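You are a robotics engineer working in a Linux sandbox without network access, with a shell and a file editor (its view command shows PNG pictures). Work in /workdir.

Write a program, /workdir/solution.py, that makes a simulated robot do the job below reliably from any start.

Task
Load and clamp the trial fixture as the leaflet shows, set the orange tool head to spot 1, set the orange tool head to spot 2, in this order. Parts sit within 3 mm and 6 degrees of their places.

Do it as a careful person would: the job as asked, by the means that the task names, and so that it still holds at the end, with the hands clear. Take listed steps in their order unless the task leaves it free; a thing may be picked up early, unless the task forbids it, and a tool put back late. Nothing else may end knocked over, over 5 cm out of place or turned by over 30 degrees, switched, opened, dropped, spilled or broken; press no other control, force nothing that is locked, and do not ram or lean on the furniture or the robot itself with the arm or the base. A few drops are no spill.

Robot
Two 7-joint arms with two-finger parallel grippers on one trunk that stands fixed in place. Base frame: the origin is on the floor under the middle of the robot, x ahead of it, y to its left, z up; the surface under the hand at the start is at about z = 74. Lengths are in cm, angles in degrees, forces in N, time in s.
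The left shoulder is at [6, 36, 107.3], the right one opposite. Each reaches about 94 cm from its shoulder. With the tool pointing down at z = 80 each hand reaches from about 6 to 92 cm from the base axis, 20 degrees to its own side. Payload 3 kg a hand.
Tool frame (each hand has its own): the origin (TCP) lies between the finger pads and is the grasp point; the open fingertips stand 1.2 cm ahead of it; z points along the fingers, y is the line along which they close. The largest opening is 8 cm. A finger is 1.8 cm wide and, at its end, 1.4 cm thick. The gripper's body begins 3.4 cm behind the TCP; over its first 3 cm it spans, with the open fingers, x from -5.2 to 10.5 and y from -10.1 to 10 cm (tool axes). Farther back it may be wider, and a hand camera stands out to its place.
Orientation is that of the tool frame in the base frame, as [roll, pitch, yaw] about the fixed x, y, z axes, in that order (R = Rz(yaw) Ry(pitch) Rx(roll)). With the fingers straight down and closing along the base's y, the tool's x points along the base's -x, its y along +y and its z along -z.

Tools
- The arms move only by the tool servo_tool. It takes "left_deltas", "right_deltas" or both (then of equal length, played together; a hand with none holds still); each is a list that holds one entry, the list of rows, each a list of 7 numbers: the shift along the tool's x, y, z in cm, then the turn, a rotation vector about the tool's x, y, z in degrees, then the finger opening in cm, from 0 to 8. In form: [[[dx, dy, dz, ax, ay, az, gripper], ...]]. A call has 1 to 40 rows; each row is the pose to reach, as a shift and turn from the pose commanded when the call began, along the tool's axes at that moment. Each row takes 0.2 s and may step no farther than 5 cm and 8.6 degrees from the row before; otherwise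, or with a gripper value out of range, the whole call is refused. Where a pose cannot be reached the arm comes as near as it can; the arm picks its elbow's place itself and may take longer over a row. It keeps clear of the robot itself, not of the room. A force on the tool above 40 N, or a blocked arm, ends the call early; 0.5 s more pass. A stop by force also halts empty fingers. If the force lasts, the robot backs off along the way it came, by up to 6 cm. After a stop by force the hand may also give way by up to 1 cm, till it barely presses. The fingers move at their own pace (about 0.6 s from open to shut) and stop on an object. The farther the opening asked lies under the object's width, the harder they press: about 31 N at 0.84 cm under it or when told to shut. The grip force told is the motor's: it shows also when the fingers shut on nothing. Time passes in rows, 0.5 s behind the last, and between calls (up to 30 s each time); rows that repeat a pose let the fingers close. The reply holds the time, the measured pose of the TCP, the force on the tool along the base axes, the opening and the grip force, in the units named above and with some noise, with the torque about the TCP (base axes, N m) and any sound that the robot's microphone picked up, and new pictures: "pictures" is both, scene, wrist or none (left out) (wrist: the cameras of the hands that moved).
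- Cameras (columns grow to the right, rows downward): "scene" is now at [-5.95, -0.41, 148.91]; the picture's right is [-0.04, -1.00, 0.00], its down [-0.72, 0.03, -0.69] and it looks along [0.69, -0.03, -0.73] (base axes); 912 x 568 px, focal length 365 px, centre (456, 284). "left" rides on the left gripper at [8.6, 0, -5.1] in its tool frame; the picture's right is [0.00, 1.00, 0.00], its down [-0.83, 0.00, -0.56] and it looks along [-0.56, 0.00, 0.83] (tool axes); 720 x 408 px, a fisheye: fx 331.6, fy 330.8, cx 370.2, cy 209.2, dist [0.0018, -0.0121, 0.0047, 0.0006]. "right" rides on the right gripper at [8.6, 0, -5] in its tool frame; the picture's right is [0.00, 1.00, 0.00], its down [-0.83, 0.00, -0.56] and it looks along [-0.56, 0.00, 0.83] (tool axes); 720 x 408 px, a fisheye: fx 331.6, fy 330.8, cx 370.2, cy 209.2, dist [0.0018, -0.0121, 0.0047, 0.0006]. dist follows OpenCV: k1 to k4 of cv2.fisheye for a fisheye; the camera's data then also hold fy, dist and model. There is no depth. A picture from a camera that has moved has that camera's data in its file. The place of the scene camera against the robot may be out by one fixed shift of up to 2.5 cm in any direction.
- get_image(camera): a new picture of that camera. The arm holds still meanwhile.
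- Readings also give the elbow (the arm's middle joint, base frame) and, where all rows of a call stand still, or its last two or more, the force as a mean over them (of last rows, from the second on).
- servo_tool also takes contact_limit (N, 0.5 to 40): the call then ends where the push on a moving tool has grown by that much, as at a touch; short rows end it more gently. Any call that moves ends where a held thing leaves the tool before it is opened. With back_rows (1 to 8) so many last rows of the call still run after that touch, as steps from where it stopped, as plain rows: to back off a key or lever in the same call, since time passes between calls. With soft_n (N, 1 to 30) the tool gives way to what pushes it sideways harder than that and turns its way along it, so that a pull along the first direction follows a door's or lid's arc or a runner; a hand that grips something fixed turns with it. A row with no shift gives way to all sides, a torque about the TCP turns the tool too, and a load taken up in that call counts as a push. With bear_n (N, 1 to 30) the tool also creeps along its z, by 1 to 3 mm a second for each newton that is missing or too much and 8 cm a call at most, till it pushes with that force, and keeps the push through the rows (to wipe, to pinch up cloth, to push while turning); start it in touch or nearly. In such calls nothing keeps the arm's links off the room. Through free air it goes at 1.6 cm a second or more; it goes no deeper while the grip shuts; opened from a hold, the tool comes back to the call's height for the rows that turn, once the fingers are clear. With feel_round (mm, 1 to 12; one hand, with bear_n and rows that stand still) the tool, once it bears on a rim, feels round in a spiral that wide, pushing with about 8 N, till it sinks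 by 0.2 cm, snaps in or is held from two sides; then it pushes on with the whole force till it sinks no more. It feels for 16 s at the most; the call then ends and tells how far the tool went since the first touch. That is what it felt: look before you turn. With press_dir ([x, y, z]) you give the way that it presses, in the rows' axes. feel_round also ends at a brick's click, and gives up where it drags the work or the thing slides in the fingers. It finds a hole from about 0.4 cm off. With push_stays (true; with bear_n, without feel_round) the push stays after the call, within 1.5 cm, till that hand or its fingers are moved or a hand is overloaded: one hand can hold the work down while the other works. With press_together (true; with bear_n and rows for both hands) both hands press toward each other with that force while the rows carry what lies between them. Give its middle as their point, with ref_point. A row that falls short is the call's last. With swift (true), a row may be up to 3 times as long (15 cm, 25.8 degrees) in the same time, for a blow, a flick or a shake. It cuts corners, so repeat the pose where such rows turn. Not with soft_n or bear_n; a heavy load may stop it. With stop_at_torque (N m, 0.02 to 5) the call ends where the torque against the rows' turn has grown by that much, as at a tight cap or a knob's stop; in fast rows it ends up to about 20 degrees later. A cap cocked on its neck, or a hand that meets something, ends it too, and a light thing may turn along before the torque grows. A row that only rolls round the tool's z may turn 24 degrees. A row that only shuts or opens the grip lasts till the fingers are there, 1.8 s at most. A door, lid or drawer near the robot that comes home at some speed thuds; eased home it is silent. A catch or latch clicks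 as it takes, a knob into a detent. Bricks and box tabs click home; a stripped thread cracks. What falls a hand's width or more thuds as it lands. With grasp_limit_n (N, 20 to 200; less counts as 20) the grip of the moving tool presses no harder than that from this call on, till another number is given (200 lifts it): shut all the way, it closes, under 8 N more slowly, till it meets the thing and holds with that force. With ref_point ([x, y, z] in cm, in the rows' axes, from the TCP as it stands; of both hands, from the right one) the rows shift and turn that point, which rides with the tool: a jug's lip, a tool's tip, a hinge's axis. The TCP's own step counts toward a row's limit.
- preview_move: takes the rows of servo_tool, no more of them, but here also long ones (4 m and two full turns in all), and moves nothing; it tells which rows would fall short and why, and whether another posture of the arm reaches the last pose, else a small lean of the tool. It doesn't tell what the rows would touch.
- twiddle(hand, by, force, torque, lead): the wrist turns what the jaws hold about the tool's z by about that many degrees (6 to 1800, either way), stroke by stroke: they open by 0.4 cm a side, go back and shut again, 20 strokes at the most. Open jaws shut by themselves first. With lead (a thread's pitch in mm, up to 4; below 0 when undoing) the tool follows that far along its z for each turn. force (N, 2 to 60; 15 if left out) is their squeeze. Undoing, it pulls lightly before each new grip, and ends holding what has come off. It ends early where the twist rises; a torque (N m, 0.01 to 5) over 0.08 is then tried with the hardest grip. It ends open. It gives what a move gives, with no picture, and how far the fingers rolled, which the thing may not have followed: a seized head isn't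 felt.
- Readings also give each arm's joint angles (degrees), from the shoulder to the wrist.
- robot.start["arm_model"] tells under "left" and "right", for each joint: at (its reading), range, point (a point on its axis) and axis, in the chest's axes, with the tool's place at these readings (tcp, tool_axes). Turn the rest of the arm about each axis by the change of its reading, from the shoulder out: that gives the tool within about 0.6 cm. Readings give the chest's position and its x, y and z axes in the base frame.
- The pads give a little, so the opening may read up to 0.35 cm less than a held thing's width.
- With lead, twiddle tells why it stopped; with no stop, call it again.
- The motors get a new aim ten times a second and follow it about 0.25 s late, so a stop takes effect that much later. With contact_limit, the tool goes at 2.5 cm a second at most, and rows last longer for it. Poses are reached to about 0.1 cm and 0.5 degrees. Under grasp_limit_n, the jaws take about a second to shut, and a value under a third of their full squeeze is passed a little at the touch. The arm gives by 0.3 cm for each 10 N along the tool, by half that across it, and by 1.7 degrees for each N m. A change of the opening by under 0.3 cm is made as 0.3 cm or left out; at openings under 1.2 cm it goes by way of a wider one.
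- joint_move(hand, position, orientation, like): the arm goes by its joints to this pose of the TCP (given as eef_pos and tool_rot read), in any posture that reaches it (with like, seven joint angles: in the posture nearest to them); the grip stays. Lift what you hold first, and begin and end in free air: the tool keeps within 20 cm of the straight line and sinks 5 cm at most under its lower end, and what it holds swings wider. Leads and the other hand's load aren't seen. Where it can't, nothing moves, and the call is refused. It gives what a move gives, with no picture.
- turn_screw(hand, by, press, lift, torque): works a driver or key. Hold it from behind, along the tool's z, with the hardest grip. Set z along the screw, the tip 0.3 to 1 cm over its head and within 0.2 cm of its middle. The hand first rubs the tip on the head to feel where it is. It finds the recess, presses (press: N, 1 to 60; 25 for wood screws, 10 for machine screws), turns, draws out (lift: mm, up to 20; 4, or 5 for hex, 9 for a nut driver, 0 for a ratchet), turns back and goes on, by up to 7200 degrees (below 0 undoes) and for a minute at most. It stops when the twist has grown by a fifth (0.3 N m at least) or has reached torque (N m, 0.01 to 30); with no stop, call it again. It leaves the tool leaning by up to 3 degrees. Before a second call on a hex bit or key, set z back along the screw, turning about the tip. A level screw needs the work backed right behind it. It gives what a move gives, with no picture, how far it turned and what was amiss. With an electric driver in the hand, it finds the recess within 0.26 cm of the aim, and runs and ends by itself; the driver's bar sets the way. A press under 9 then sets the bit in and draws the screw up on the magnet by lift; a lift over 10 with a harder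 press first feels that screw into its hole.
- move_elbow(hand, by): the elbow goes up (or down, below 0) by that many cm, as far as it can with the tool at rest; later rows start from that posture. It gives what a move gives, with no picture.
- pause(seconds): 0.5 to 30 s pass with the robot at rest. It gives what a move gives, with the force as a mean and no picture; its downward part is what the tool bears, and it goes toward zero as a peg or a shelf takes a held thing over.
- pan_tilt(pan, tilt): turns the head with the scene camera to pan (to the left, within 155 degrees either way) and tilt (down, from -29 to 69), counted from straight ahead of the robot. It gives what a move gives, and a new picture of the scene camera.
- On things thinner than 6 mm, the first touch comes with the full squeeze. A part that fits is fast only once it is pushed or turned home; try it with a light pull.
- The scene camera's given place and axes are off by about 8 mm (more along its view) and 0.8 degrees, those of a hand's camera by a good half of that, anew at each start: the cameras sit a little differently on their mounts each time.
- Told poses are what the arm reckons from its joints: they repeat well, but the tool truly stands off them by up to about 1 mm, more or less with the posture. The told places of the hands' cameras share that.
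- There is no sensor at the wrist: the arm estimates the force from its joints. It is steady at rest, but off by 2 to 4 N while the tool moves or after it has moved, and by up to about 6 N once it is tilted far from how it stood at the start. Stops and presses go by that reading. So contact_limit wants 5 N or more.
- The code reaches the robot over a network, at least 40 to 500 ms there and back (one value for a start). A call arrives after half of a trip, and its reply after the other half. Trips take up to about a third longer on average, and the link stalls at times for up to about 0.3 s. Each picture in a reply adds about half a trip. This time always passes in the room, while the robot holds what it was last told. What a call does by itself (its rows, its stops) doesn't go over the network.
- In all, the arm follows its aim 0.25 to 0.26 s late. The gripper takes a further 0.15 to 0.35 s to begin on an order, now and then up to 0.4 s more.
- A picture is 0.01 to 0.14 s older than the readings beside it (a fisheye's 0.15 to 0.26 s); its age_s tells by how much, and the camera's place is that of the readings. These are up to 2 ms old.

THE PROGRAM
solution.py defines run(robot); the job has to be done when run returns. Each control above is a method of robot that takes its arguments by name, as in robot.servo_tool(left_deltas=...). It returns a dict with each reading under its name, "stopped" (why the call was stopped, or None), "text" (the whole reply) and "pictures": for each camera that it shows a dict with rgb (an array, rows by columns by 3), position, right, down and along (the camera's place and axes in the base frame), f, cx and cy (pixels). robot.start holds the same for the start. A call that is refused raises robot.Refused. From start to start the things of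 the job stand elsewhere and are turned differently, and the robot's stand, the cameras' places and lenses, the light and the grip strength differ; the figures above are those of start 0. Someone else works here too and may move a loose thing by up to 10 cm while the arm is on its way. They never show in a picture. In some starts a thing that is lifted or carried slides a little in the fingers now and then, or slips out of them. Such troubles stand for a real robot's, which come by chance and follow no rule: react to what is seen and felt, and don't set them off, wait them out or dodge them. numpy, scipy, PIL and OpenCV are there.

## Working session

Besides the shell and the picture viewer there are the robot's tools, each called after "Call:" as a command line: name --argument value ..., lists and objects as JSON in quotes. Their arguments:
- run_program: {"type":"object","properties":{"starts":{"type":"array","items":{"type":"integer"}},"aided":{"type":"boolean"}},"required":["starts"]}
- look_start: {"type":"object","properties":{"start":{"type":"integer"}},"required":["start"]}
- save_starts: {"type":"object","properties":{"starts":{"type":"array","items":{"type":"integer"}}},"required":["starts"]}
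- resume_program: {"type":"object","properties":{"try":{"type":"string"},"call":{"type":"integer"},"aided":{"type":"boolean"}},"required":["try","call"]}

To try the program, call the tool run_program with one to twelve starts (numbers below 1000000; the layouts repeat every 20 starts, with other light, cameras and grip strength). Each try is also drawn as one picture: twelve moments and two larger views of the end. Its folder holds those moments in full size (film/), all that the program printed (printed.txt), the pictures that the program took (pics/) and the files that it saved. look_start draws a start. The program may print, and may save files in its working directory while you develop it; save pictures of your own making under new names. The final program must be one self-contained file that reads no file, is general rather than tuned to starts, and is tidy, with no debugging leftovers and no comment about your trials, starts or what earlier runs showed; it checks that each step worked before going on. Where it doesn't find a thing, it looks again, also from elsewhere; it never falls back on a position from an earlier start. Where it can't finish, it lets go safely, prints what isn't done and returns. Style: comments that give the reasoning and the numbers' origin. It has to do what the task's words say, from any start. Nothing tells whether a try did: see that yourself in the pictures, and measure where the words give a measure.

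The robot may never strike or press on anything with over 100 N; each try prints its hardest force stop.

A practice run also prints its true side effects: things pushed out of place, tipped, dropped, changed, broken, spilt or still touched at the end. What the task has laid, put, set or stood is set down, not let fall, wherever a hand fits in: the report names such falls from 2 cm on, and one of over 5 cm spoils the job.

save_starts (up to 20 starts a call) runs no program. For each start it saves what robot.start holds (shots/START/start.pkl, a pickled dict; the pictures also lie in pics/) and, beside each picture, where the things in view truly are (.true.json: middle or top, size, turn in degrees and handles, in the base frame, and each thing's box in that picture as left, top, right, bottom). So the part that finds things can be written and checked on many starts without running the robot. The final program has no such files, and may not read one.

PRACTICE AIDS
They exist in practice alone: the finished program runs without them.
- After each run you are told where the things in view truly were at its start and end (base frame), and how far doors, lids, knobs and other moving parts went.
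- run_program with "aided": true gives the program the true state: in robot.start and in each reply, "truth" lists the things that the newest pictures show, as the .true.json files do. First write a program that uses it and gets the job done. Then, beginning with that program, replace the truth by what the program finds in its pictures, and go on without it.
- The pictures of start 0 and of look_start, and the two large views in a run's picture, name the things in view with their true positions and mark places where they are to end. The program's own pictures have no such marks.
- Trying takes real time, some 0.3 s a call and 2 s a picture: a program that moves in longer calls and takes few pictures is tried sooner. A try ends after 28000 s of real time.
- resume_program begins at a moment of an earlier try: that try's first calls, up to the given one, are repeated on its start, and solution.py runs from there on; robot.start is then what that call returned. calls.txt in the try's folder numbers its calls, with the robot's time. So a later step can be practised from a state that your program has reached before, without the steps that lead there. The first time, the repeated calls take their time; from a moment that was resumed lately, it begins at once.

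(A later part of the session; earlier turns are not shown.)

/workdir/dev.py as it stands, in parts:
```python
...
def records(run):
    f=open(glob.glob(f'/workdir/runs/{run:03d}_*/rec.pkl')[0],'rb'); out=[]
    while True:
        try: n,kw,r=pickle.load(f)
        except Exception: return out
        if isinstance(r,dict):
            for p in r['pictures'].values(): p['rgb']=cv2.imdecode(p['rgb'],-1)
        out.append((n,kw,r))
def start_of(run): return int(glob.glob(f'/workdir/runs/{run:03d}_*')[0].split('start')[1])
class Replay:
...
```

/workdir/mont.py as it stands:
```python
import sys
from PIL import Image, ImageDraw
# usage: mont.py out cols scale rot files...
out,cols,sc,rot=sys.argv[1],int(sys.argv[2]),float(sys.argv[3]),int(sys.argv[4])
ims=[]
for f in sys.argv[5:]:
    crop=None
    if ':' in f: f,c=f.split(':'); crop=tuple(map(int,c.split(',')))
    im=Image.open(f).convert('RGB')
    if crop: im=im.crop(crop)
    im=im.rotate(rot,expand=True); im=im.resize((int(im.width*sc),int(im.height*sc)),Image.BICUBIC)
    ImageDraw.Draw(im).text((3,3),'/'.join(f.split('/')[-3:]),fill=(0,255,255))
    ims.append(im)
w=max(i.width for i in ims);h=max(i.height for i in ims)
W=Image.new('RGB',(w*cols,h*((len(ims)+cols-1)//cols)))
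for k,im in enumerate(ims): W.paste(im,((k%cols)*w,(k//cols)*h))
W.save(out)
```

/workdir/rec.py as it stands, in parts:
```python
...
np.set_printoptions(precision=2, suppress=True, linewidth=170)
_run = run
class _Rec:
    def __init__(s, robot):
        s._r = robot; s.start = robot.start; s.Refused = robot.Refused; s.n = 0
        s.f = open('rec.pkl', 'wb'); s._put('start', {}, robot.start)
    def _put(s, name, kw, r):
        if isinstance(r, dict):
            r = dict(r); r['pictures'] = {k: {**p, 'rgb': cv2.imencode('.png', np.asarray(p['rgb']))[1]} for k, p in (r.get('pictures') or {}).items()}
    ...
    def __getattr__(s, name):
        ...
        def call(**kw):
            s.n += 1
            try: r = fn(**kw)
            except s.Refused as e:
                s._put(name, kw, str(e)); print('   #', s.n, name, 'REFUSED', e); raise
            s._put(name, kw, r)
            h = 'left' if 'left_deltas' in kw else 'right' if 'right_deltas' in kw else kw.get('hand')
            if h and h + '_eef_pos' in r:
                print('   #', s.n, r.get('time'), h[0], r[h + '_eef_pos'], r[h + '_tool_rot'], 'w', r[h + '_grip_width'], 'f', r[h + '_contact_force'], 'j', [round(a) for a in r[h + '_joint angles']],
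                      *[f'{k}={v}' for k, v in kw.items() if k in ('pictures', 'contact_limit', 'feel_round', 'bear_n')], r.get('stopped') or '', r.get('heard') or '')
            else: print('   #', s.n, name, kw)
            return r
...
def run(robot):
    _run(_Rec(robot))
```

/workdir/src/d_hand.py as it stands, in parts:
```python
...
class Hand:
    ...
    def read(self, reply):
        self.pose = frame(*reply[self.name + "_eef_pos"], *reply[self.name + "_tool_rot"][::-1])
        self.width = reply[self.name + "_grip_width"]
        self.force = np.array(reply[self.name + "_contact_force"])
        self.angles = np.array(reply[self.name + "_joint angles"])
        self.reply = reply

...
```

Call:
run_program --starts '[2,4,6,8,11,14]'

```text
start 2: the program ran to its end; ended at 94 s after 40 calls; force stops 0; side effects: none; picture: runs/007_start2/film.png
truly, at the start (base frame, cm): locating pin middle [41.5, 6.0, 76.1], turned 79.0 degrees; seat bracket middle [39.2, 49.7, 76.0], turned -49.0 degrees; locating pin middle [36.0, -9.3, 76.1], turned -123.0 degrees; seat bracket middle [37.7, 13.9, 76.0], turned 123.0 degrees; short cross member middle [50.9, -0.4, 74.8], turned -1.0 degrees; black weld nut middle [39.0, -12.7, 77.1], turned -83.0 degrees; black weld nut middle [39.7, -18.6, 77.1], turned -66.0 degrees; black weld nut middle [45.0, -12.0, 77.1], turned -49.0 degrees; black weld nut middle [45.6, -17.9, 77.1], turned -32.0 degrees; orange tool head middle [59.5, 47.5, 84.5], slid to 0.0 (shut 0.0, open 34.5); left toggle clamp middle [43.5, 28.5, 81.8], turned to 85.0 degrees (shut 0.0, open 85.0); right toggle clamp middle [43.5, 15.5, 81.8], turned to 85.0 degrees (shut 0.0, open 85.0); grey parts board middle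 [45.3, -15.0, 75.3], turned -83.0 degrees
truly, at the end (base frame, cm): locating pin middle [41.5, 6.0, 76.1], turned 79.0 degrees; seat bracket middle [39.2, 49.7, 76.0], turned -49.0 degrees; locating pin middle [36.0, -9.3, 76.1], turned -123.0 degrees; seat bracket middle [37.7, 13.9, 76.0], turned 123.0 degrees; short cross member middle [50.9, -0.4, 74.8], turned -1.0 degrees; black weld nut middle [39.0, -12.7, 77.1], turned -83.0 degrees; black weld nut middle [39.7, -18.6, 77.1], turned -66.0 degrees; black weld nut middle [45.0, -12.0, 77.1], turned -49.0 degrees; black weld nut middle [45.6, -17.9, 77.1], turned -32.0 degrees; orange tool head middle [59.5, 47.5, 84.5], slid to 0.0 (shut 0.0, open 34.5); left toggle clamp middle [43.5, 28.5, 81.8], turned to 85.0 degrees (shut 0.0, open 85.0)
truly, parts that move: orange tool head slides from 0 (shut) to 345 (open) mm: 0 at the start, 0 to 0 on the way, 0 at the end; left toggle clamp turns from 0 (shut) to 85 (open) degrees: 85 at the start, 85 to 85 on the way, 85 at the end; right toggle clamp turns from 0 (shut) to 85 (open) degrees: 85 at the start, 85 to 85 on the way, 85 at the end
, -1.5, 0.4] j [9, 30, 22, 90, -19, 86, -13]  
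   # 34 81.5 r [60.53, -11.41, 97.51] [-179.9, -25.1, -130.0] w 8.0 f [-1.2, -1.5, 0.3] j [9, 30, 22, 90, -19, 86, -13] pictures=wrist  
   # 35 85.0 r [44.69, -13.88, 97.33] [179.5, -15.0, 179.8] w 8.0 f [0.0, -0.8, 0.1] j [4, -3, 23, 135, 9, 61, 22]  
   # 36 86.1 r [44.71, -13.88, 97.31] [179.6, -15.0, 179.9] w 8.0 f [0.0, -0.8, 0.0] j [4, -3, 23, 135, 9, 61, 22] pictures=wrist  
   # 37 90.1 r [40.05, -56.04, 106.17] [180.0, 0.0, -179.7] w 8.0 f [-2.1, 1.2, -0.7] j [-19, -27, -11, 147, -6, 60, -26]  
   # 38 get_image {'camera': 'scene'}
   # 39 92.1 l [40.02, 56.03, 105.96] [-180.0, 0.1, -180.0] w 8.0 f [0.5, -2.2, 1.9] j [-29, -26, -1, 147, -1, 59, -30]  
[-21.4 -26.5  -8.6 147.1  -4.4  59.2 -26.9] [-30.46 -26.25  -0.   147.16  -0.    59.06 -30.42] time: 92.1
left_eef_pos: [40.02, 56.03, 105.96]
left_tool_rot: [-180.0, 0.1, -180.0]
left_contact_force: [0.5, -2.2, 1.9]
left_ft_torque: [0.27, -0.08, 0.06]
left_grip_width: 8.0
left_grasp_force: 0.0
left_joint angles: [-29.1, -26.2, -1.4, 147.1, -0.6, 59.0, -30.0]
left_elbow: [0.2, 33.02, 139.3]
right_eef_pos: [40.09, -56.03, 106.15]
right_tool_rot: [-179.9, 0.0, -179.8]
right_contact_force: [0.2, -1.2, -0.2]
right_ft_torque: [0.02, 0.0, 0.05]
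right_grip_width: 8.0
right_grasp_force: 0.1
right_joint angles: [-19.1, -26.6, -10.6, 146.7, -5.6, 59.6, -26.1]
right_elbow: [-1.0, -35.19, 139.2]
chest position: [0.01, -0.01, 107.3]
chest axes: [[1.0, 0.0, -0.0001], [0.0, 1.0, 0.0002], [0.0001, -0.0002, 1.0]]
head pan, tilt: [20.5, 49.3]
   # 40 93.5 r [40.08, -56.02, 106.16] [-179.9, 0.0, -179.8] w 8.0 f [-0.5, -0.8, 0.0] j [-29, -26, -1, 147, -1, 59, -30]  
[-19.1 -26.6 -10.7 146.7  -5.6  59.6 -26.2] [-30.46 -26.24   0.01 147.08  -0.02  59.15 -30.45] time: 93.5
left_eef_pos: [40.02, 56.01, 106.02]
left_tool_rot: [179.9, 0.1, -180.0]
left_contact_force: [0.0, -2.6, -0.2]
left_ft_torque: [0.29, -0.22, -0.01]
left_grip_width: 8.0
left_grasp_force: 0.1
left_joint angles: [-29.0, -26.3, -1.3, 147.0, -0.7, 59.1, -29.9]
left_elbow: [0.2, 33.02, 139.3]
right_eef_pos: [40.08, -56.02, 106.16]
right_tool_rot: [-179.9, 0.0, -179.8]
right_contact_force: [-0.5, -0.8, 0.0]
right_ft_torque: [0.05, 0.05, 0.07]
right_grip_width: 8.0
right_grasp_force: 0.0
right_joint angles: [-29.1, -26.2, -1.2, 146.8, -0.7, 59.4, -30.1]
right_elbow: [0.2, -32.98, 139.32]
chest position: [0.0, 0.01, 107.3]
chest axes: [[1.0, 0.0, 0.0], [0.0, 1.0, 0.0], [0.0, 0.0, 1.0]]
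head pan, tilt: [20.5, 49.3]

start 4: the program ran to its end; ended at 74 s after 40 calls; force stops 0; side effects: none; picture: runs/007_start4/film.png
truly, at the start (base frame, cm): locating pin middle [45.6, 7.8, 76.1], turned -134.0 degrees; seat bracket middle [47.0, 36.5, 76.0], turned -102.0 degrees; locating pin middle [55.8, -34.9, 76.1], turned 174.0 degrees; seat bracket middle [47.6, 22.3, 76.0], turned -104.0 degrees; short cross member middle [57.2, -12.1, 74.8], turned -173.0 degrees; black weld nut middle [56.8, -25.1, 77.1], turned -103.0 degrees; black weld nut middle [55.4, -30.9, 77.1], turned -86.0 degrees; black weld nut middle [62.6, -26.4, 77.1], turned -69.0 degrees; black weld nut middle [61.2, -32.3, 77.1], turned -52.0 degrees; orange tool head middle [69.5, 37.5, 84.5], slid to 0.0 (shut 0.0, open 34.5); left toggle clamp middle [53.5, 18.5, 81.8], turned to 85.0 degrees (shut 0.0, open 85.0); right toggle clamp middle [53.5, 5.5, 81.8], turned to 85.0 degrees (shut 0.0, open 85.0); grey parts board middle [61.9, -29.4, 75.3], turned -103.0 degrees
truly, at the end (base frame, cm): locating pin middle [45.6, 7.8, 76.1], turned -134.0 degrees; seat bracket middle [47.0, 36.5, 76.0], turned -102.0 degrees; locating pin middle [55.8, -34.9, 76.1], turned 174.0 degrees; seat bracket middle [47.6, 22.3, 76.0], turned -104.0 degrees; short cross member middle [57.2, -12.1, 74.8], turned -173.0 degrees; black weld nut middle [56.8, -25.1, 77.1], turned -103.0 degrees; black weld nut middle [55.4, -30.9, 77.1], turned -86.0 degrees; black weld nut middle [62.6, -26.4, 77.1], turned -69.0 degrees; black weld nut middle [61.2, -32.3, 77.1], turned -52.0 degrees; orange tool head middle [69.5, 37.5, 84.5], slid to 0.0 (shut 0.0, open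 34.5)
truly, parts that move: orange tool head slides from 0 (shut) to 345 (open) mm: 0 at the start, 0 to 0 on the way, 0 at the end; left toggle clamp turns from 0 (shut) to 85 (open) degrees: 85 at the start, 85 to 85 on the way, 85 at the end; right toggle clamp turns from 0 (shut) to 85 (open) degrees: 85 at the start, 85 to 85 on the way, 85 at the end
8.0 f [1.4, -0.2, -0.1] j [7, 40, 14, 73, -22, 91, -26]  
   # 34 65.3 r [70.35, -21.6, 97.51] [-180.0, -25.3, -130.2] w 8.0 f [1.4, -0.2, 0.2] j [7, 40, 14, 73, -22, 91, -26] pictures=wrist  
   # 35 68.4 r [54.59, -24.03, 97.23] [-179.9, -15.1, -179.9] w 8.0 f [2.6, 0.7, -0.5] j [-2, 7, 16, 123, 2, 65, 12]  
   # 36 69.1 r [54.59, -24.02, 97.22] [-179.8, -15.1, -179.9] w 8.0 f [2.5, 0.9, -0.6] j [-2, 7, 16, 123, 2, 65, 12] pictures=wrist  
   # 37 72.3 r [39.93, -56.02, 105.8] [179.9, 0.1, 180.0] w 8.0 f [1.2, 0.6, -0.6] j [-20, -27, -10, 147, -5, 59, -26]  
   # 38 get_image {'camera': 'scene'}
   # 39 73.4 l [39.93, 55.98, 106.08] [-179.9, -0.1, -179.9] w 8.0 f [0.4, 1.4, -1.0] j [-30, -26, -1, 147, 0, 60, -30]  
[-23.4 -26.5  -6.7 147.   -3.5  59.5 -27.5] [-30.47 -26.2   -0.   147.11  -0.02  59.09 -30.46] time: 73.4
left_eef_pos: [39.93, 55.98, 106.08]
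left_tool_rot: [-179.9, -0.1, -179.9]
left_contact_force: [0.4, 1.4, -1.0]
left_ft_torque: [-0.05, 0.11, -0.09]
left_grip_width: 8.0
left_grasp_force: 0.2
left_joint angles: [-29.8, -26.3, -0.6, 146.9, -0.3, 59.5, -30.1]
left_elbow: [0.2, 32.8, 139.3]
right_eef_pos: [39.95, -55.98, 105.84]
right_tool_rot: [179.9, 0.1, 180.0]
right_contact_force: [1.8, 0.4, -0.1]
right_ft_torque: [0.05, 0.08, -0.11]
right_grip_width: 8.0
right_grasp_force: 0.0
right_joint angles: [-20.2, -26.6, -9.8, 147.3, -4.9, 59.0, -26.4]
right_elbow: [-1.01, -34.9, 139.19]
chest position: [0.0, 0.0, 107.28]
chest axes: [[1.0, 0.0, 0.0], [0.0, 1.0, 0.0], [0.0, 0.0, 1.0]]
head pan, tilt: [4.1, 46.4]
   # 40 74.4 r [39.96, -55.97, 105.85] [179.9, 0.1, 180.0] w 8.0 f [1.8, 1.0, 0.8] j [-29, -26, -2, 147, -1, 59, -30]  
[-20.2 -26.6  -9.9 147.3  -4.9  59.  -26.5] [-30.46 -26.21  -0.01 147.1   -0.01  59.09 -30.46] time: 74.4
left_eef_pos: [39.93, 56.0, 106.07]
left_tool_rot: [-180.0, -0.1, -179.9]
left_contact_force: [0.2, 1.4, -0.2]
left_ft_torque: [0.03, 0.07, -0.05]
left_grip_width: 8.0
left_grasp_force: 0.0
left_joint angles: [-29.8, -26.3, -0.7, 147.0, -0.4, 59.4, -30.1]
left_elbow: [0.2, 32.8, 139.3]
right_eef_pos: [39.96, -55.97, 105.85]
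right_tool_rot: [179.9, 0.1, 180.0]
right_contact_force: [1.8, 1.0, 0.8]
right_ft_torque: [-0.08, 0.07, -0.13]
right_grip_width: 8.0
right_grasp_force: 0.1
right_joint angles: [-28.6, -26.2, -1.8, 147.3, -0.7, 58.9, -29.8]
right_elbow: [0.1, -33.09, 139.31]
chest position: [0.01, 0.01, 107.28]
chest axes: [[1.0, 0.0, -0.0001], [0.0, 1.0, -0.0001], [0.0001, 0.0001, 1.0]]
head pan, tilt: [4.1, 46.4]

start 6: the program ran to its end; ended at 84 s after 40 calls; force stops 0; side effects: none; picture: runs/007_start6/film.png
truly, at the start (base frame, cm): locating pin middle [58.2, 5.2, 76.1], turned 151.0 degrees; seat bracket middle [52.7, 46.6, 76.0], turned -11.0 degrees; locating pin middle [51.1, 0.1, 76.1], turned 179.0 degrees; seat bracket middle [53.3, 26.8, 76.0], turned 14.0 degrees; short cross member middle [68.0, -5.7, 74.8], turned 0.0 degrees; black weld nut middle [71.5, -21.7, 77.1], turned -78.0 degrees; black weld nut middle [72.7, -27.6, 77.1], turned -61.0 degrees; black weld nut middle [77.4, -20.5, 77.1], turned -44.0 degrees; black weld nut middle [78.6, -26.4, 77.1], turned -27.0 degrees; orange tool head middle [74.5, 42.5, 84.5], slid to 0.0 (shut 0.0, open 34.5); left toggle clamp middle [58.5, 23.5, 81.8], turned to 85.0 degrees (shut 0.0, open 85.0); right toggle clamp middle [58.5, 10.5, 81.8], turned to 85.0 degrees (shut 0.0, open 85.0); grey parts board middle [78.0, -23.4, 75.3], turned -78.0 degrees
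truly, at the end (base frame, cm): locating pin middle [58.2, 5.2, 76.1], turned 151.0 degrees; seat bracket middle [52.7, 46.6, 76.0], turned -11.0 degrees; locating pin middle [51.1, 0.1, 76.1], turned 179.0 degrees; seat bracket middle [53.3, 26.8, 76.0], turned 14.0 degrees; short cross member middle [68.0, -5.7, 74.8], turned 0.0 degrees; black weld nut middle [71.5, -21.7, 77.1], turned -78.0 degrees; black weld nut middle [72.7, -27.6, 77.1], turned -61.0 degrees; black weld nut middle [77.4, -20.5, 77.1], turned -44.0 degrees; black weld nut middle [78.6, -26.4, 77.1], turned -27.0 degrees; orange tool head middle [74.5, 42.5, 84.5], slid to 0.0 (shut 0.0, open 34.5); left toggle clamp middle [58.5, 23.5, 81.8], turned to 85.0 degrees (shut 0.0, open 85.0)
truly, parts that move: orange tool head slides from 0 (shut) to 345 (open) mm: 0 at the start, 0 to 0 on the way, 0 at the end; left toggle clamp turns from 0 (shut) to 85 (open) degrees: 85 at the start, 85 to 85 on the way, 85 at the end; right toggle clamp turns from 0 (shut) to 85 (open) degrees: 85 at the start, 85 to 85 on the way, 85 at the end
, 8, 55, -18, 98, -28]  
   # 34 73.1 r [73.07, -18.19, 97.76] [179.8, -25.0, -130.1] w 8.01 f [1.8, -0.5, -0.4] j [14, 50, 8, 55, -18, 98, -28] pictures=wrist  
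   # 35 76.3 r [59.63, -19.05, 97.33] [179.9, -14.7, -180.0] w 8.01 f [1.4, -0.6, 0.0] j [10, 16, 7, 110, 2, 68, 16]  
   # 36 77.3 r [59.64, -19.04, 97.33] [179.9, -14.7, -180.0] w 8.01 f [1.4, -0.6, 0.0] j [10, 16, 7, 110, 2, 68, 16] pictures=wrist  
   # 37 81.0 r [39.95, -55.92, 106.08] [-179.8, -0.4, -179.8] w 8.01 f [-0.9, -0.1, 0.2] j [-12, -27, -17, 147, -9, 60, -23]  
   # 38 get_image {'camera': 'scene'}
   # 39 82.4 l [40.04, 55.95, 106.03] [-179.7, -0.2, 179.9] w 8.01 f [-1.7, 0.7, 1.0] j [-29, -26, -2, 147, -1, 60, -30]  
[-23.4 -26.2  -6.7 146.7  -3.3  59.7 -27.8] [-30.48 -26.19   0.01 147.1    0.01  59.11 -30.43] time: 82.4
left_eef_pos: [40.04, 55.95, 106.03]
left_tool_rot: [-179.7, -0.2, 179.9]
left_contact_force: [-1.7, 0.7, 1.0]
left_ft_torque: [0.0, -0.06, -0.03]
left_grip_width: 8.01
left_grasp_force: 0.1
left_joint angles: [-28.8, -26.0, -1.5, 146.7, -0.6, 59.6, -30.0]
left_elbow: [0.29, 33.11, 139.3]
right_eef_pos: [39.99, -55.92, 106.05]
right_tool_rot: [-179.8, -0.4, -179.9]
right_contact_force: [-1.5, 0.0, 0.3]
right_ft_torque: [-0.12, -0.17, 0.03]
right_grip_width: 8.01
right_grasp_force: 0.1
right_joint angles: [-12.4, -27.4, -16.8, 146.7, -9.2, 60.2, -22.9]
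right_elbow: [-1.89, -36.71, 139.01]
chest position: [-0.0, -0.03, 107.29]
chest axes: [[1.0, 0.0, -0.0001], [0.0, 1.0, 0.0002], [0.0001, -0.0002, 1.0]]
head pan, tilt: [9.6, 45.4]
   # 40 83.9 r [39.98, -55.89, 106.09] [-179.8, -0.4, -179.8] w 8.01 f [0.0, -0.6, 1.0] j [-30, -26, 0, 147, 0, 60, -30]  
[-12.4 -27.4 -16.8 146.7  -9.2  60.2 -23. ] [-30.44 -26.17  -0.   147.07   0.02  59.1  -30.43] time: 83.9
left_eef_pos: [40.04, 55.98, 106.03]
left_tool_rot: [-179.8, -0.2, 179.9]
left_contact_force: [-1.9, 0.7, 0.8]
left_ft_torque: [-0.08, -0.16, -0.12]
left_grip_width: 8.01
left_grasp_force: 0.1
left_joint angles: [-28.8, -26.0, -1.5, 146.7, -0.7, 59.6, -30.0]
left_elbow: [0.29, 33.11, 139.3]
right_eef_pos: [39.98, -55.89, 106.09]
right_tool_rot: [-179.8, -0.4, -179.8]
right_contact_force: [0.0, -0.6, 1.0]
right_ft_torque: [-0.08, 0.02, 0.1]
right_grip_width: 8.01
right_grasp_force: 0.1
right_joint angles: [-30.0, -26.3, -0.2, 146.9, -0.5, 59.6, -30.1]
right_elbow: [0.27, -32.69, 139.3]
chest position: [-0.01, -0.01, 107.29]
chest axes: [[1.0, 0.0, 0.0], [0.0, 1.0, 0.0], [0.0, 0.0, 1.0]]
head pan, tilt: [9.6, 45.4]

start 8: the program ran to its end; ended at 95 s after 40 calls; force stops 0; side effects: none; picture: runs/007_start8/film.png
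truly, at the start (base frame, cm): locating pin middle [45.7, 5.2, 76.1], turned -61.0 degrees; seat bracket middle [53.7, 49.1, 76.0], turned -26.0 degrees; locating pin middle [46.9, -37.3, 76.1], turned -22.0 degrees; seat bracket middle [45.8, 29.4, 76.0], turned -74.0 degrees; short cross member middle [64.4, -9.7, 74.8], turned -173.0 degrees; black weld nut middle [55.1, -22.6, 77.1], turned -91.0 degrees; black weld nut middle [55.0, -28.6, 77.1], turned -74.0 degrees; black weld nut middle [61.1, -22.7, 77.1], turned -57.0 degrees; black weld nut middle [61.0, -28.7, 77.1], turned -40.0 degrees; orange tool head middle [69.5, 37.5, 84.5], slid to 0.0 (shut 0.0, open 34.5); left toggle clamp middle [53.5, 18.5, 81.8], turned to 85.0 degrees (shut 0.0, open 85.0); right toggle clamp middle [53.5, 5.5, 81.8], turned to 85.0 degrees (shut 0.0, open 85.0); grey parts board middle [61.1, -25.7, 75.3], turned -91.0 degrees
truly, at the end (base frame, cm): locating pin middle [45.7, 5.2, 76.1], turned -61.0 degrees; seat bracket middle [53.7, 49.1, 76.0], turned -26.0 degrees; locating pin middle [46.9, -37.3, 76.1], turned -22.0 degrees; seat bracket middle [45.8, 29.4, 76.0], turned -74.0 degrees; short cross member middle [64.4, -9.7, 74.8], turned -173.0 degrees; black weld nut middle [55.1, -22.6, 77.1], turned -91.0 degrees; black weld nut middle [55.0, -28.6, 77.1], turned -74.0 degrees; black weld nut middle [61.1, -22.7, 77.1], turned -57.0 degrees; black weld nut middle [61.0, -28.7, 77.1], turned -40.0 degrees; orange tool head middle [69.5, 37.5, 84.5], slid to 0.0 (shut 0.0, open 34.5)
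truly, parts that move: orange tool head slides from 0 (shut) to 345 (open) mm: 0 at the start, 0 to 0 on the way, 0 at the end; left toggle clamp turns from 0 (shut) to 85 (open) degrees: 85 at the start, 85 to 85 on the way, 85 at the end; right toggle clamp turns from 0 (shut) to 85 (open) degrees: 85 at the start, 85 to 85 on the way, 85 at the end
7, 73, -23, 91, -26]  
   # 34 82.5 r [70.36, -21.55, 97.37] [179.5, -25.0, -129.8] w 8.01 f [-0.1, 1.7, 0.6] j [5, 41, 17, 73, -23, 91, -25] pictures=wrist  
   # 35 86.1 r [54.59, -23.9, 97.33] [-179.9, -15.0, 179.7] w 8.01 f [1.1, 1.3, 0.6] j [-3, 7, 16, 123, 2, 65, 13]  
   # 36 87.2 r [54.6, -23.89, 97.32] [-179.9, -15.0, 179.7] w 8.01 f [1.1, 1.4, 0.8] j [-3, 7, 16, 123, 2, 65, 13] pictures=wrist  
   # 37 91.1 r [40.08, -56.11, 106.03] [180.0, 0.1, -179.7] w 8.01 f [-0.1, 1.7, -0.4] j [-22, -26, -8, 147, -4, 59, -28]  
   # 38 get_image {'camera': 'scene'}
   # 39 93.2 l [39.94, 55.99, 106.02] [-179.8, 0.0, -179.9] w 8.01 f [0.1, -1.5, 0.0] j [-28, -26, -2, 147, -1, 59, -30]  
[-25.1 -26.4  -5.2 147.   -2.4  59.3 -28.4] [-30.47 -26.23   0.   147.12  -0.06  59.11 -30.44] time: 93.2
left_eef_pos: [39.94, 55.99, 106.02]
left_tool_rot: [-179.8, 0.0, -179.9]
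left_contact_force: [0.1, -1.5, 0.0]
left_ft_torque: [0.08, -0.1, 0.23]
left_grip_width: 8.01
left_grasp_force: 0.0
left_joint angles: [-28.5, -26.3, -2.0, 147.1, -0.8, 59.3, -29.8]
left_elbow: [-0.01, 33.11, 139.3]
right_eef_pos: [40.06, -56.11, 106.04]
right_tool_rot: [180.0, 0.2, -179.7]
right_contact_force: [-0.3, 1.5, -0.4]
right_ft_torque: [-0.24, -0.03, -0.02]
right_grip_width: 8.01
right_grasp_force: 0.1
right_joint angles: [-22.5, -26.4, -7.6, 146.9, -3.9, 59.1, -27.7]
right_elbow: [-0.59, -34.38, 139.21]
chest position: [-0.0, -0.02, 107.3]
chest axes: [[1.0, 0.0, -0.0001], [0.0, 1.0, 0.0001], [0.0001, -0.0001, 1.0]]
head pan, tilt: [6.7, 44.8]
   # 40 94.5 r [40.11, -56.11, 106.08] [180.0, 0.2, -179.7] w 8.01 f [-1.1, 1.2, -0.4] j [-28, -26, -2, 147, -1, 59, -30]  
[-22.5 -26.3  -7.6 146.9  -3.9  59.2 -27.7] [-30.45 -26.19  -0.01 147.08  -0.02  59.11 -30.45] time: 94.5
left_eef_pos: [39.93, 56.06, 106.01]
left_tool_rot: [-179.8, 0.0, -179.9]
left_contact_force: [0.1, -0.9, -0.6]
left_ft_torque: [0.01, -0.14, 0.22]
left_grip_width: 8.01
left_grasp_force: 0.0
left_joint angles: [-28.5, -26.3, -2.0, 147.1, -0.9, 59.3, -29.7]
left_elbow: [-0.01, 33.11, 139.3]
right_eef_pos: [40.11, -56.11, 106.08]
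right_tool_rot: [180.0, 0.2, -179.7]
right_contact_force: [-1.1, 1.2, -0.4]
right_ft_torque: [-0.25, -0.19, 0.05]
right_grip_width: 8.01
right_grasp_force: 0.0
right_joint angles: [-28.1, -26.1, -2.3, 146.9, -1.1, 59.1, -30.0]
right_elbow: [0.09, -33.2, 139.3]
chest position: [-0.0, 0.01, 107.3]
chest axes: [[1.0, 0.0, -0.0001], [0.0, 1.0, -0.0002], [0.0001, 0.0002, 1.0]]
head pan, tilt: [6.7, 44.8]

start 11: the program ran to its end; ended at 76 s after 40 calls; force stops 0; side effects: none; picture: runs/007_start11/film.png
truly, at the start (base frame, cm): locating pin middle [48.5, -2.1, 76.1], turned -98.0 degrees; seat bracket middle [43.6, 11.0, 76.0], turned -120.0 degrees; locating pin middle [47.5, -48.3, 76.1], turned -93.0 degrees; seat bracket middle [42.0, 0.9, 76.0], turned -175.0 degrees; short cross member middle [57.1, -21.3, 74.8], turned 174.0 degrees; black weld nut middle [45.3, -31.6, 77.1], turned -86.0 degrees; black weld nut middle [45.7, -37.6, 77.1], turned -69.0 degrees; black weld nut middle [51.3, -31.2, 77.1], turned -52.0 degrees; black weld nut middle [51.7, -37.2, 77.1], turned -35.0 degrees; orange tool head middle [64.5, 27.5, 84.5], slid to 0.0 (shut 0.0, open 34.5); grey parts board middle [51.5, -34.2, 75.3], turned -86.0 degrees; left toggle clamp middle [48.5, 8.5, 81.8], turned to 85.0 degrees (shut 0.0, open 85.0); right toggle clamp middle [48.5, -4.5, 81.8], turned to 85.0 degrees (shut 0.0, open 85.0)
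truly, at the end (base frame, cm): locating pin middle [48.5, -2.1, 76.1], turned -98.0 degrees; seat bracket middle [43.6, 11.0, 76.0], turned -120.0 degrees; locating pin middle [47.5, -48.3, 76.1], turned -93.0 degrees; seat bracket middle [42.0, 0.9, 76.0], turned -175.0 degrees; short cross member middle [57.1, -21.3, 74.8], turned 174.0 degrees; black weld nut middle [45.3, -31.6, 77.1], turned -86.0 degrees; black weld nut middle [45.7, -37.6, 77.1], turned -69.0 degrees; black weld nut middle [51.3, -31.2, 77.1], turned -52.0 degrees; black weld nut middle [51.7, -37.2, 77.1], turned -35.0 degrees; orange tool head middle [64.5, 27.5, 84.5], slid to 0.0 (shut 0.0, open 34.5); grey parts board middle [51.5, -34.2, 75.3], turned -86.0 degrees
truly, parts that move: orange tool head slides from 0 (shut) to 345 (open) mm: 0 at the start, 0 to 0 on the way, 0 at the end; left toggle clamp turns from 0 (shut) to 85 (open) degrees: 85 at the start, 85 to 85 on the way, 85 at the end; right toggle clamp turns from 0 (shut) to 85 (open) degrees: 85 at the start, 85 to 85 on the way, 85 at the end
, -2.5, 0.1] j [-8, 26, 20, 96, -24, 80, -30]  
   # 34 67.4 r [65.46, -31.66, 97.58] [-180.0, -24.8, -130.0] w 8.0 f [-1.9, -2.5, 0.3] j [-8, 26, 20, 96, -24, 80, -30] pictures=wrist  
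   # 35 70.5 r [49.75, -34.08, 97.31] [-179.9, -15.0, 179.6] w 8.0 f [-3.1, -2.0, -1.8] j [-17, -3, 19, 135, 2, 63, 2]  
   # 36 71.3 r [49.76, -34.07, 97.3] [-179.9, -15.1, 179.7] w 8.0 f [-3.1, -2.0, -1.7] j [-17, -3, 19, 135, 2, 63, 1] pictures=wrist  
   # 37 74.1 r [39.99, -55.96, 106.08] [180.0, -0.1, 179.9] w 8.0 f [-1.5, -0.8, 0.8] j [-30, -26, -1, 147, 0, 59, -30]  
   # 38 get_image {'camera': 'scene'}
   # 39 75.5 l [39.99, 56.01, 106.04] [180.0, 0.1, 179.9] w 8.0 f [-0.3, -0.4, 0.4] j [-28, -26, -2, 147, -1, 59, -30]  
[-15.8 -27.1 -14.  147.1  -7.3  59.4 -24.7] [-30.45 -26.21  -0.   147.11  -0.04  59.11 -30.47] time: 75.5
left_eef_pos: [39.99, 56.01, 106.04]
left_tool_rot: [180.0, 0.1, 179.9]
left_contact_force: [-0.3, -0.4, 0.4]
left_ft_torque: [0.05, 0.07, -0.08]
left_grip_width: 8.0
left_grasp_force: 0.1
left_joint angles: [-28.0, -26.4, -2.4, 147.1, -1.2, 59.1, -29.7]
left_elbow: [0.01, 33.2, 139.29]
right_eef_pos: [40.02, -55.95, 106.05]
right_tool_rot: [180.0, -0.1, 179.9]
right_contact_force: [-2.9, 0.0, 0.5]
right_ft_torque: [-0.05, -0.37, 0.04]
right_grip_width: 8.0
right_grasp_force: 0.1
right_joint angles: [-29.5, -26.3, -0.8, 147.0, -0.5, 59.3, -29.9]
right_elbow: [0.2, -32.89, 139.3]
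chest position: [0.01, -0.01, 107.3]
chest axes: [[1.0, 0.0, -0.0001], [0.0, 1.0, 0.0002], [0.0001, -0.0002, 1.0]]
head pan, tilt: [-5.7, 49.0]
   # 40 76.3 r [40.02, -55.94, 106.06] [180.0, -0.1, 179.9] w 8.0 f [-2.6, 0.3, 0.7] j [-30, -26, -1, 147, 0, 59, -30]  
[-29.6 -26.3  -0.8 147.   -0.5  59.3 -29.9] [-30.47 -26.18  -0.   147.05  -0.    59.15 -30.53] time: 76.3
left_eef_pos: [39.98, 56.04, 106.03]
left_tool_rot: [180.0, 0.1, 179.9]
left_contact_force: [-0.2, -0.2, 0.4]
left_ft_torque: [0.1, 0.03, -0.08]
left_grip_width: 8.0
left_grasp_force: 0.1
left_joint angles: [-27.9, -26.4, -2.5, 147.1, -1.3, 59.1, -29.7]
left_elbow: [0.01, 33.2, 139.29]
right_eef_pos: [40.02, -55.94, 106.06]
right_tool_rot: [180.0, -0.1, 179.9]
right_contact_force: [-2.6, 0.3, 0.7]
right_ft_torque: [-0.07, -0.35, 0.05]
right_grip_width: 8.0
right_grasp_force: 0.0
right_joint angles: [-29.5, -26.2, -0.8, 147.0, -0.5, 59.3, -29.9]
right_elbow: [0.2, -32.89, 139.3]
chest position: [-0.0, 0.01, 107.3]
chest axes: [[1.0, 0.0, 0.0], [0.0, 1.0, 0.0], [0.0, 0.0, 1.0]]
head pan, tilt: [-5.7, 49.0]

start 14: the program ran to its end; ended at 91 s after 40 calls; force stops 0; side effects: none; picture: runs/007_start14/film.png
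truly, at the start (base frame, cm): locating pin middle [69.4, -43.8, 76.1], turned 160.0 degrees; seat bracket middle [58.7, 47.0, 76.0], turned 116.0 degrees; locating pin middle [84.9, -26.3, 76.1], turned -134.0 degrees; seat bracket middle [51.2, 10.8, 76.0], turned -18.0 degrees; short cross member middle [73.0, -18.1, 74.8], turned -174.0 degrees; black weld nut middle [59.0, -27.5, 77.1], turned -90.0 degrees; black weld nut middle [59.0, -33.5, 77.1], turned -73.0 degrees; black weld nut middle [65.0, -27.5, 77.1], turned -56.0 degrees; black weld nut middle [65.0, -33.5, 77.1], turned -39.0 degrees; orange tool head middle [74.5, 32.5, 84.5], slid to 0.0 (shut 0.0, open 34.5); left toggle clamp middle [58.5, 13.5, 81.8], turned to 85.0 degrees (shut 0.0, open 85.0); right toggle clamp middle [58.5, 0.5, 81.8], turned to 85.0 degrees (shut 0.0, open 85.0); grey parts board middle [65.0, -30.5, 75.3], turned -90.0 degrees; leaflet middle [103.0, 9.7, 87.3], turned -95.0 degrees
truly, at the end (base frame, cm): locating pin middle [69.4, -43.8, 76.1], turned 160.0 degrees; seat bracket middle [58.7, 47.0, 76.0], turned 116.0 degrees; locating pin middle [84.9, -26.3, 76.1], turned -134.0 degrees; seat bracket middle [51.2, 10.8, 76.0], turned -18.0 degrees; short cross member middle [73.0, -18.1, 74.8], turned -174.0 degrees; black weld nut middle [59.0, -27.5, 77.1], turned -90.0 degrees; black weld nut middle [59.0, -33.5, 77.1], turned -73.0 degrees; black weld nut middle [65.0, -27.5, 77.1], turned -56.0 degrees; black weld nut middle [65.0, -33.5, 77.1], turned -39.0 degrees; orange tool head middle [74.5, 32.5, 84.5], slid to 0.0 (shut 0.0, open 34.5)
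truly, parts that move: orange tool head slides from 0 (shut) to 345 (open) mm: 0 at the start, 0 to 0 on the way, 0 at the end; left toggle clamp turns from 0 (shut) to 85 (open) degrees: 85 at the start, 85 to 85 on the way, 85 at the end; right toggle clamp turns from 0 (shut) to 85 (open) degrees: 85 at the start, 85 to 85 on the way, 85 at the end
 [-0.9, -0.4, 0.1] j [6, 50, 11, 56, -22, 96, -33]  
   # 34 79.0 r [75.22, -26.46, 97.62] [179.9, -25.4, -130.4] w 7.99 f [-0.8, -0.4, 0.6] j [6, 50, 11, 56, -23, 96, -33] pictures=wrist  
   # 35 82.5 r [59.51, -29.0, 97.29] [179.8, -14.7, -179.6] w 7.99 f [0.3, -0.7, 0.3] j [-5, 13, 13, 114, -1, 67, 8]  
   # 36 83.5 r [59.52, -28.98, 97.28] [179.8, -14.8, -179.5] w 7.99 f [0.3, -0.7, 0.4] j [-5, 13, 13, 114, -1, 67, 8] pictures=wrist  
   # 37 87.0 r [39.9, -55.86, 106.05] [179.9, -0.2, 179.6] w 7.99 f [-1.1, 0.6, 1.0] j [-22, -27, -8, 147, -4, 60, -26]  
   # 38 get_image {'camera': 'scene'}
   # 39 89.1 l [40.03, 56.0, 105.97] [179.9, 0.1, 180.0] w 7.99 f [0.5, 0.2, -0.3] j [-30, -26, -1, 147, 0, 59, -30]  
[-15.7 -27.1 -13.9 147.2  -7.3  59.3 -24.5] [-30.45 -26.19  -0.   147.11  -0.04  59.03 -30.38] time: 89.1
left_eef_pos: [40.03, 56.0, 105.97]
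left_tool_rot: [179.9, 0.1, 180.0]
left_contact_force: [0.5, 0.2, -0.3]
left_ft_torque: [0.02, 0.0, 0.09]
left_grip_width: 7.99
left_grasp_force: 0.0
left_joint angles: [-29.6, -26.3, -0.8, 147.2, -0.5, 58.9, -30.1]
left_elbow: [0.22, 32.78, 139.31]
right_eef_pos: [39.88, -55.87, 106.07]
right_tool_rot: [179.9, -0.2, 179.6]
right_contact_force: [-0.8, 0.4, 1.0]
right_ft_torque: [0.03, -0.16, 0.01]
right_grip_width: 7.99
right_grasp_force: 0.1
right_joint angles: [-21.6, -26.7, -8.3, 147.0, -4.3, 59.7, -26.5]
right_elbow: [-0.91, -34.6, 139.21]
chest position: [-0.01, 0.01, 107.3]
chest axes: [[1.0, 0.0, 0.0], [0.0, 1.0, 0.0], [0.0, 0.0, 1.0]]
head pan, tilt: [2.2, 46.0]
   # 40 90.3 r [39.87, -55.87, 106.06] [179.9, -0.2, 179.6] w 7.99 f [-0.7, -0.5, 1.0] j [-29, -26, -1, 147, -1, 60, -30]  
[-21.6 -26.7  -8.3 147.   -4.3  59.7 -26.5] [-30.47 -26.21   0.01 147.09   0.02  59.11 -30.45] time: 90.3
left_eef_pos: [40.04, 56.0, 105.97]
left_tool_rot: [179.8, 0.1, 179.9]
left_contact_force: [0.9, 0.8, -0.4]
left_ft_torque: [-0.07, 0.04, 0.06]
left_grip_width: 7.99
left_grasp_force: 0.1
left_joint angles: [-29.5, -26.3, -0.8, 147.2, -0.5, 58.9, -30.1]
left_elbow: [0.22, 32.78, 139.31]
right_eef_pos: [39.87, -55.87, 106.06]
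right_tool_rot: [179.9, -0.2, 179.6]
right_contact_force: [-0.7, -0.5, 1.0]
right_ft_torque: [0.18, -0.18, -0.03]
right_grip_width: 7.99
right_grasp_force: 0.1
right_joint angles: [-29.0, -26.5, -1.4, 147.1, -0.7, 59.6, -29.5]
right_elbow: [0.01, -32.89, 139.31]
chest position: [-0.01, 0.02, 107.3]
chest axes: [[1.0, 0.0, 0.0], [0.0, 1.0, -0.0001], [0.0, 0.0001, 1.0]]
head pan, tilt: [2.2, 46.0]
```

```bash
cd /workdir; python - <<'EOF'
s=open('rec.py').read()
s=s.replace("_run = run\n","""_run = run
import builtins as _b
_log = None
def _p(*a): _b.print(*a, file=_log); _log.flush()
def print(*a): _p(*a); _b.print(*a)
def dbg(*a): _p('  .', *[round(float(x), 2) if isinstance(x, (float, np.floating)) else x for x in a])
""").replace("print('   #'","_p('   #'").replace("    _run(_Rec(robot))","    global _log\n    _log = open('log.txt', 'w')\n    _run(_Rec(robot))")
open('rec.py','w').write(s)
s=open('dev.py').read()
s=s.replace("""glob.glob(f'/workdir/runs/{run:03d}_*/rec.pkl')[0]""","""f'/workdir/runs/{run}/rec.pkl'""").replace("""int(glob.glob(f'/workdir/runs/{run:03d}_*')[0].split('start')[1])""","int(run.split('start')[1])")
s+='''
def dbg(*a): print('  .', *[round(float(x), 2) if isinstance(x, (float, np.floating)) else x for x in a])
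'''
open('dev.py','w').write(s)
EOF
grep -hE "^(first|left \[|right \[)" runs/007_*/printed.txt | sed 's/np.float64//g'; grep -h dict_keys runs/007_start2/printed.txt | head -1
cat > t5.py <<'EOF'
from dev import *
for run in ('007_start4','007_start11','007_start2'):
    R=records(run)
    for i,(n,kw,r) in enumerate(R):
        if n=='get_image' and kw['camera']!='scene':
            h=kw['camera'];a,b=r['pictures'][h],R[i+1][2]['pictures'][h]
            g=lambda p:p['rgb'].mean(2).astype(np.float32)[20:220,200:520]
            print(run,h,R[i-1][2][h+'_eef_pos'],R[i+1][2][h+'_eef_pos'],a['position'],b['position'],a['age_s'],np.array(cv2.phaseCorrelate(g(a),g(b))[0]))
EOF
python t5.py; ls runs/007_start8/pics | grep png | tr '\n' ' '; python mont.py pics/a.png 4 0.66 180 $(ls runs/007_start8/pics/*_{left,right}.png | grep -v 000_ | sed '6d;15d')
```

```text
first [56.68  1.66 73.99  0.    0.    0.32]
left [ 0.36  0.42 -0.03 -0.52  0.09  0.29 -0.35 -0.05  0.57  0.34] [57.04  2.08 73.96  0.    0.   -0.19] [(0.73), (0.67), (0.66), (0.72), (0.7)]
right [ 0.03 -0.17  0.1   0.3   0.01 -0.05  0.46 -0.11  0.61 -0.37] [57.06  1.91 74.06  0.    0.    0.11] [(0.75), (0.66), (0.69), (0.73), (0.71)]
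first [66.93  7.04 73.99  0.    0.    0.54]
left [ 0.13  0.05  0.03 -0.5   0.23  0.04 -0.9  -0.07  0.1  -0.1 ] [67.06  7.09 74.03  0.    0.    0.04] [(0.74), (0.66), (0.67), (0.74), (0.69)]
right [-0.14  0.02  0.1  -0.06 -0.24 -0.37 -1.03 -0.31 -0.4  -0.18] [66.92  7.11 74.13  0.    0.   -0.02] [(0.73), (0.65), (0.68), (0.69), (0.7)]
first [52.97 21.65 74.   -0.   -0.    1.07]
left [-0.87  0.36  0.02 -1.    0.5  -0.41 -0.41  0.44 -0.37  0.87] [52.09 22.   74.02 -0.   -0.    0.08] [(0.75), (0.71), (0.69), (0.72), (0.72)]
right [ 0.07  0.08  0.08 -0.14  0.38 -0.03 -0.35  0.27  0.27 -0.14] [52.16 22.08 74.1  -0.   -0.   -0.07] [(0.74), (0.67), (0.7), (0.67), (0.7)]
first [61.95 11.72 73.99  0.   -0.   -0.26]
left [ 0.05  0.18 -0.01  0.15  0.09  0.21 -0.19  0.25  0.13 -0.15] [62.   11.9  73.99  0.   -0.   -0.11] [(0.73), (0.69), (0.67), (0.73), (0.7)]
right [-0.01  0.1   0.01  0.1  -0.35 -0.07  0.93  0.08  0.52 -0.24] [61.99 12.   74.    0.   -0.   -0.01] [(0.78), (0.7), (0.72), (0.74), (0.74)]
first [66.52 16.41 74.   -0.    0.   -0.26]
left [ 0.44  0.44 -0.03  0.03  0.18  0.07  0.29 -0.43  0.33  0.02] [66.96 16.85 73.97 -0.    0.   -0.22] [(0.73), (0.65), (0.64), (0.68), (0.67)]
right [ 0.11  0.12  0.13  0.24 -0.04 -0.   -0.61  0.47  0.18  0.05] [67.06 16.97 74.09 -0.    0.    0.01] [(0.72), (0.68), (0.65), (0.71), (0.68)]
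first [61.86 11.64 74.01 -0.   -0.   -0.03]
left [ 0.28  0.26 -0.   -0.09  0.02  0.31  0.94  0.1   0.23  0.16] [62.14 11.9  74.01 -0.   -0.   -0.12] [(0.68), (0.63), (0.6), (0.69), (0.72)]
right [-0.13  0.12  0.08  0.09  0.02  0.31 -0.44 -0.2   0.27 -0.1 ] [62.02 12.03 74.09 -0.   -0.   -0.03] [(0.71), (0.66), (0.63), (0.76), (0.72)]
dict_keys(['stopped', 'text', 'taken', 'pictures'])
007_start4 left [61.99, 20.36, 91.5] [61.99, 20.35, 91.49] [62.04 28.89 96.47] [62.04 28.88 96.47] 0.242 [0.29 0.76]
007_start4 right [62.0, 3.35, 91.44] [61.99, 3.35, 91.45] [62.06 -5.24 96.51] [62.05 -5.25 96.52] 0.176 [0.35 0.1 ]
007_start11 left [56.73, 10.22, 91.54] [56.72, 10.23, 91.54] [56.72 18.91 96.56] [56.72 18.92 96.57] 0.254 [0.05 0.06]
007_start11 right [57.0, -6.56, 91.42] [57.01, -6.55, 91.43] [ 57.03 -15.21  96.57] [ 57.03 -15.2   96.57] 0.218 [0.22 0.18]
007_start2 left [52.91, 30.31, 91.5] [52.9, 30.29, 91.5] [52.99 38.79 96.45] [52.99 38.8  96.45] 0.187 [0.02 0.  ]
007_start2 right [52.11, 13.35, 91.51] [52.1, 13.36, 91.5] [52.17  4.8  96.65] [52.16  4.8  96.64] 0.245 [-0.18 -0.01]
000_left.png 000_right.png 000_scene.png 004_left.png 006_left.png 009_left.png 012_left.png 014_left.png 016_left.png 019_left.png 021_left.png 024_left.png 028_right.png 031_right.png 034_right.png 037_right.png 039_right.png 041_right.png 044_right.png 046_right.png 049_right.png 052_scene.png 
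```

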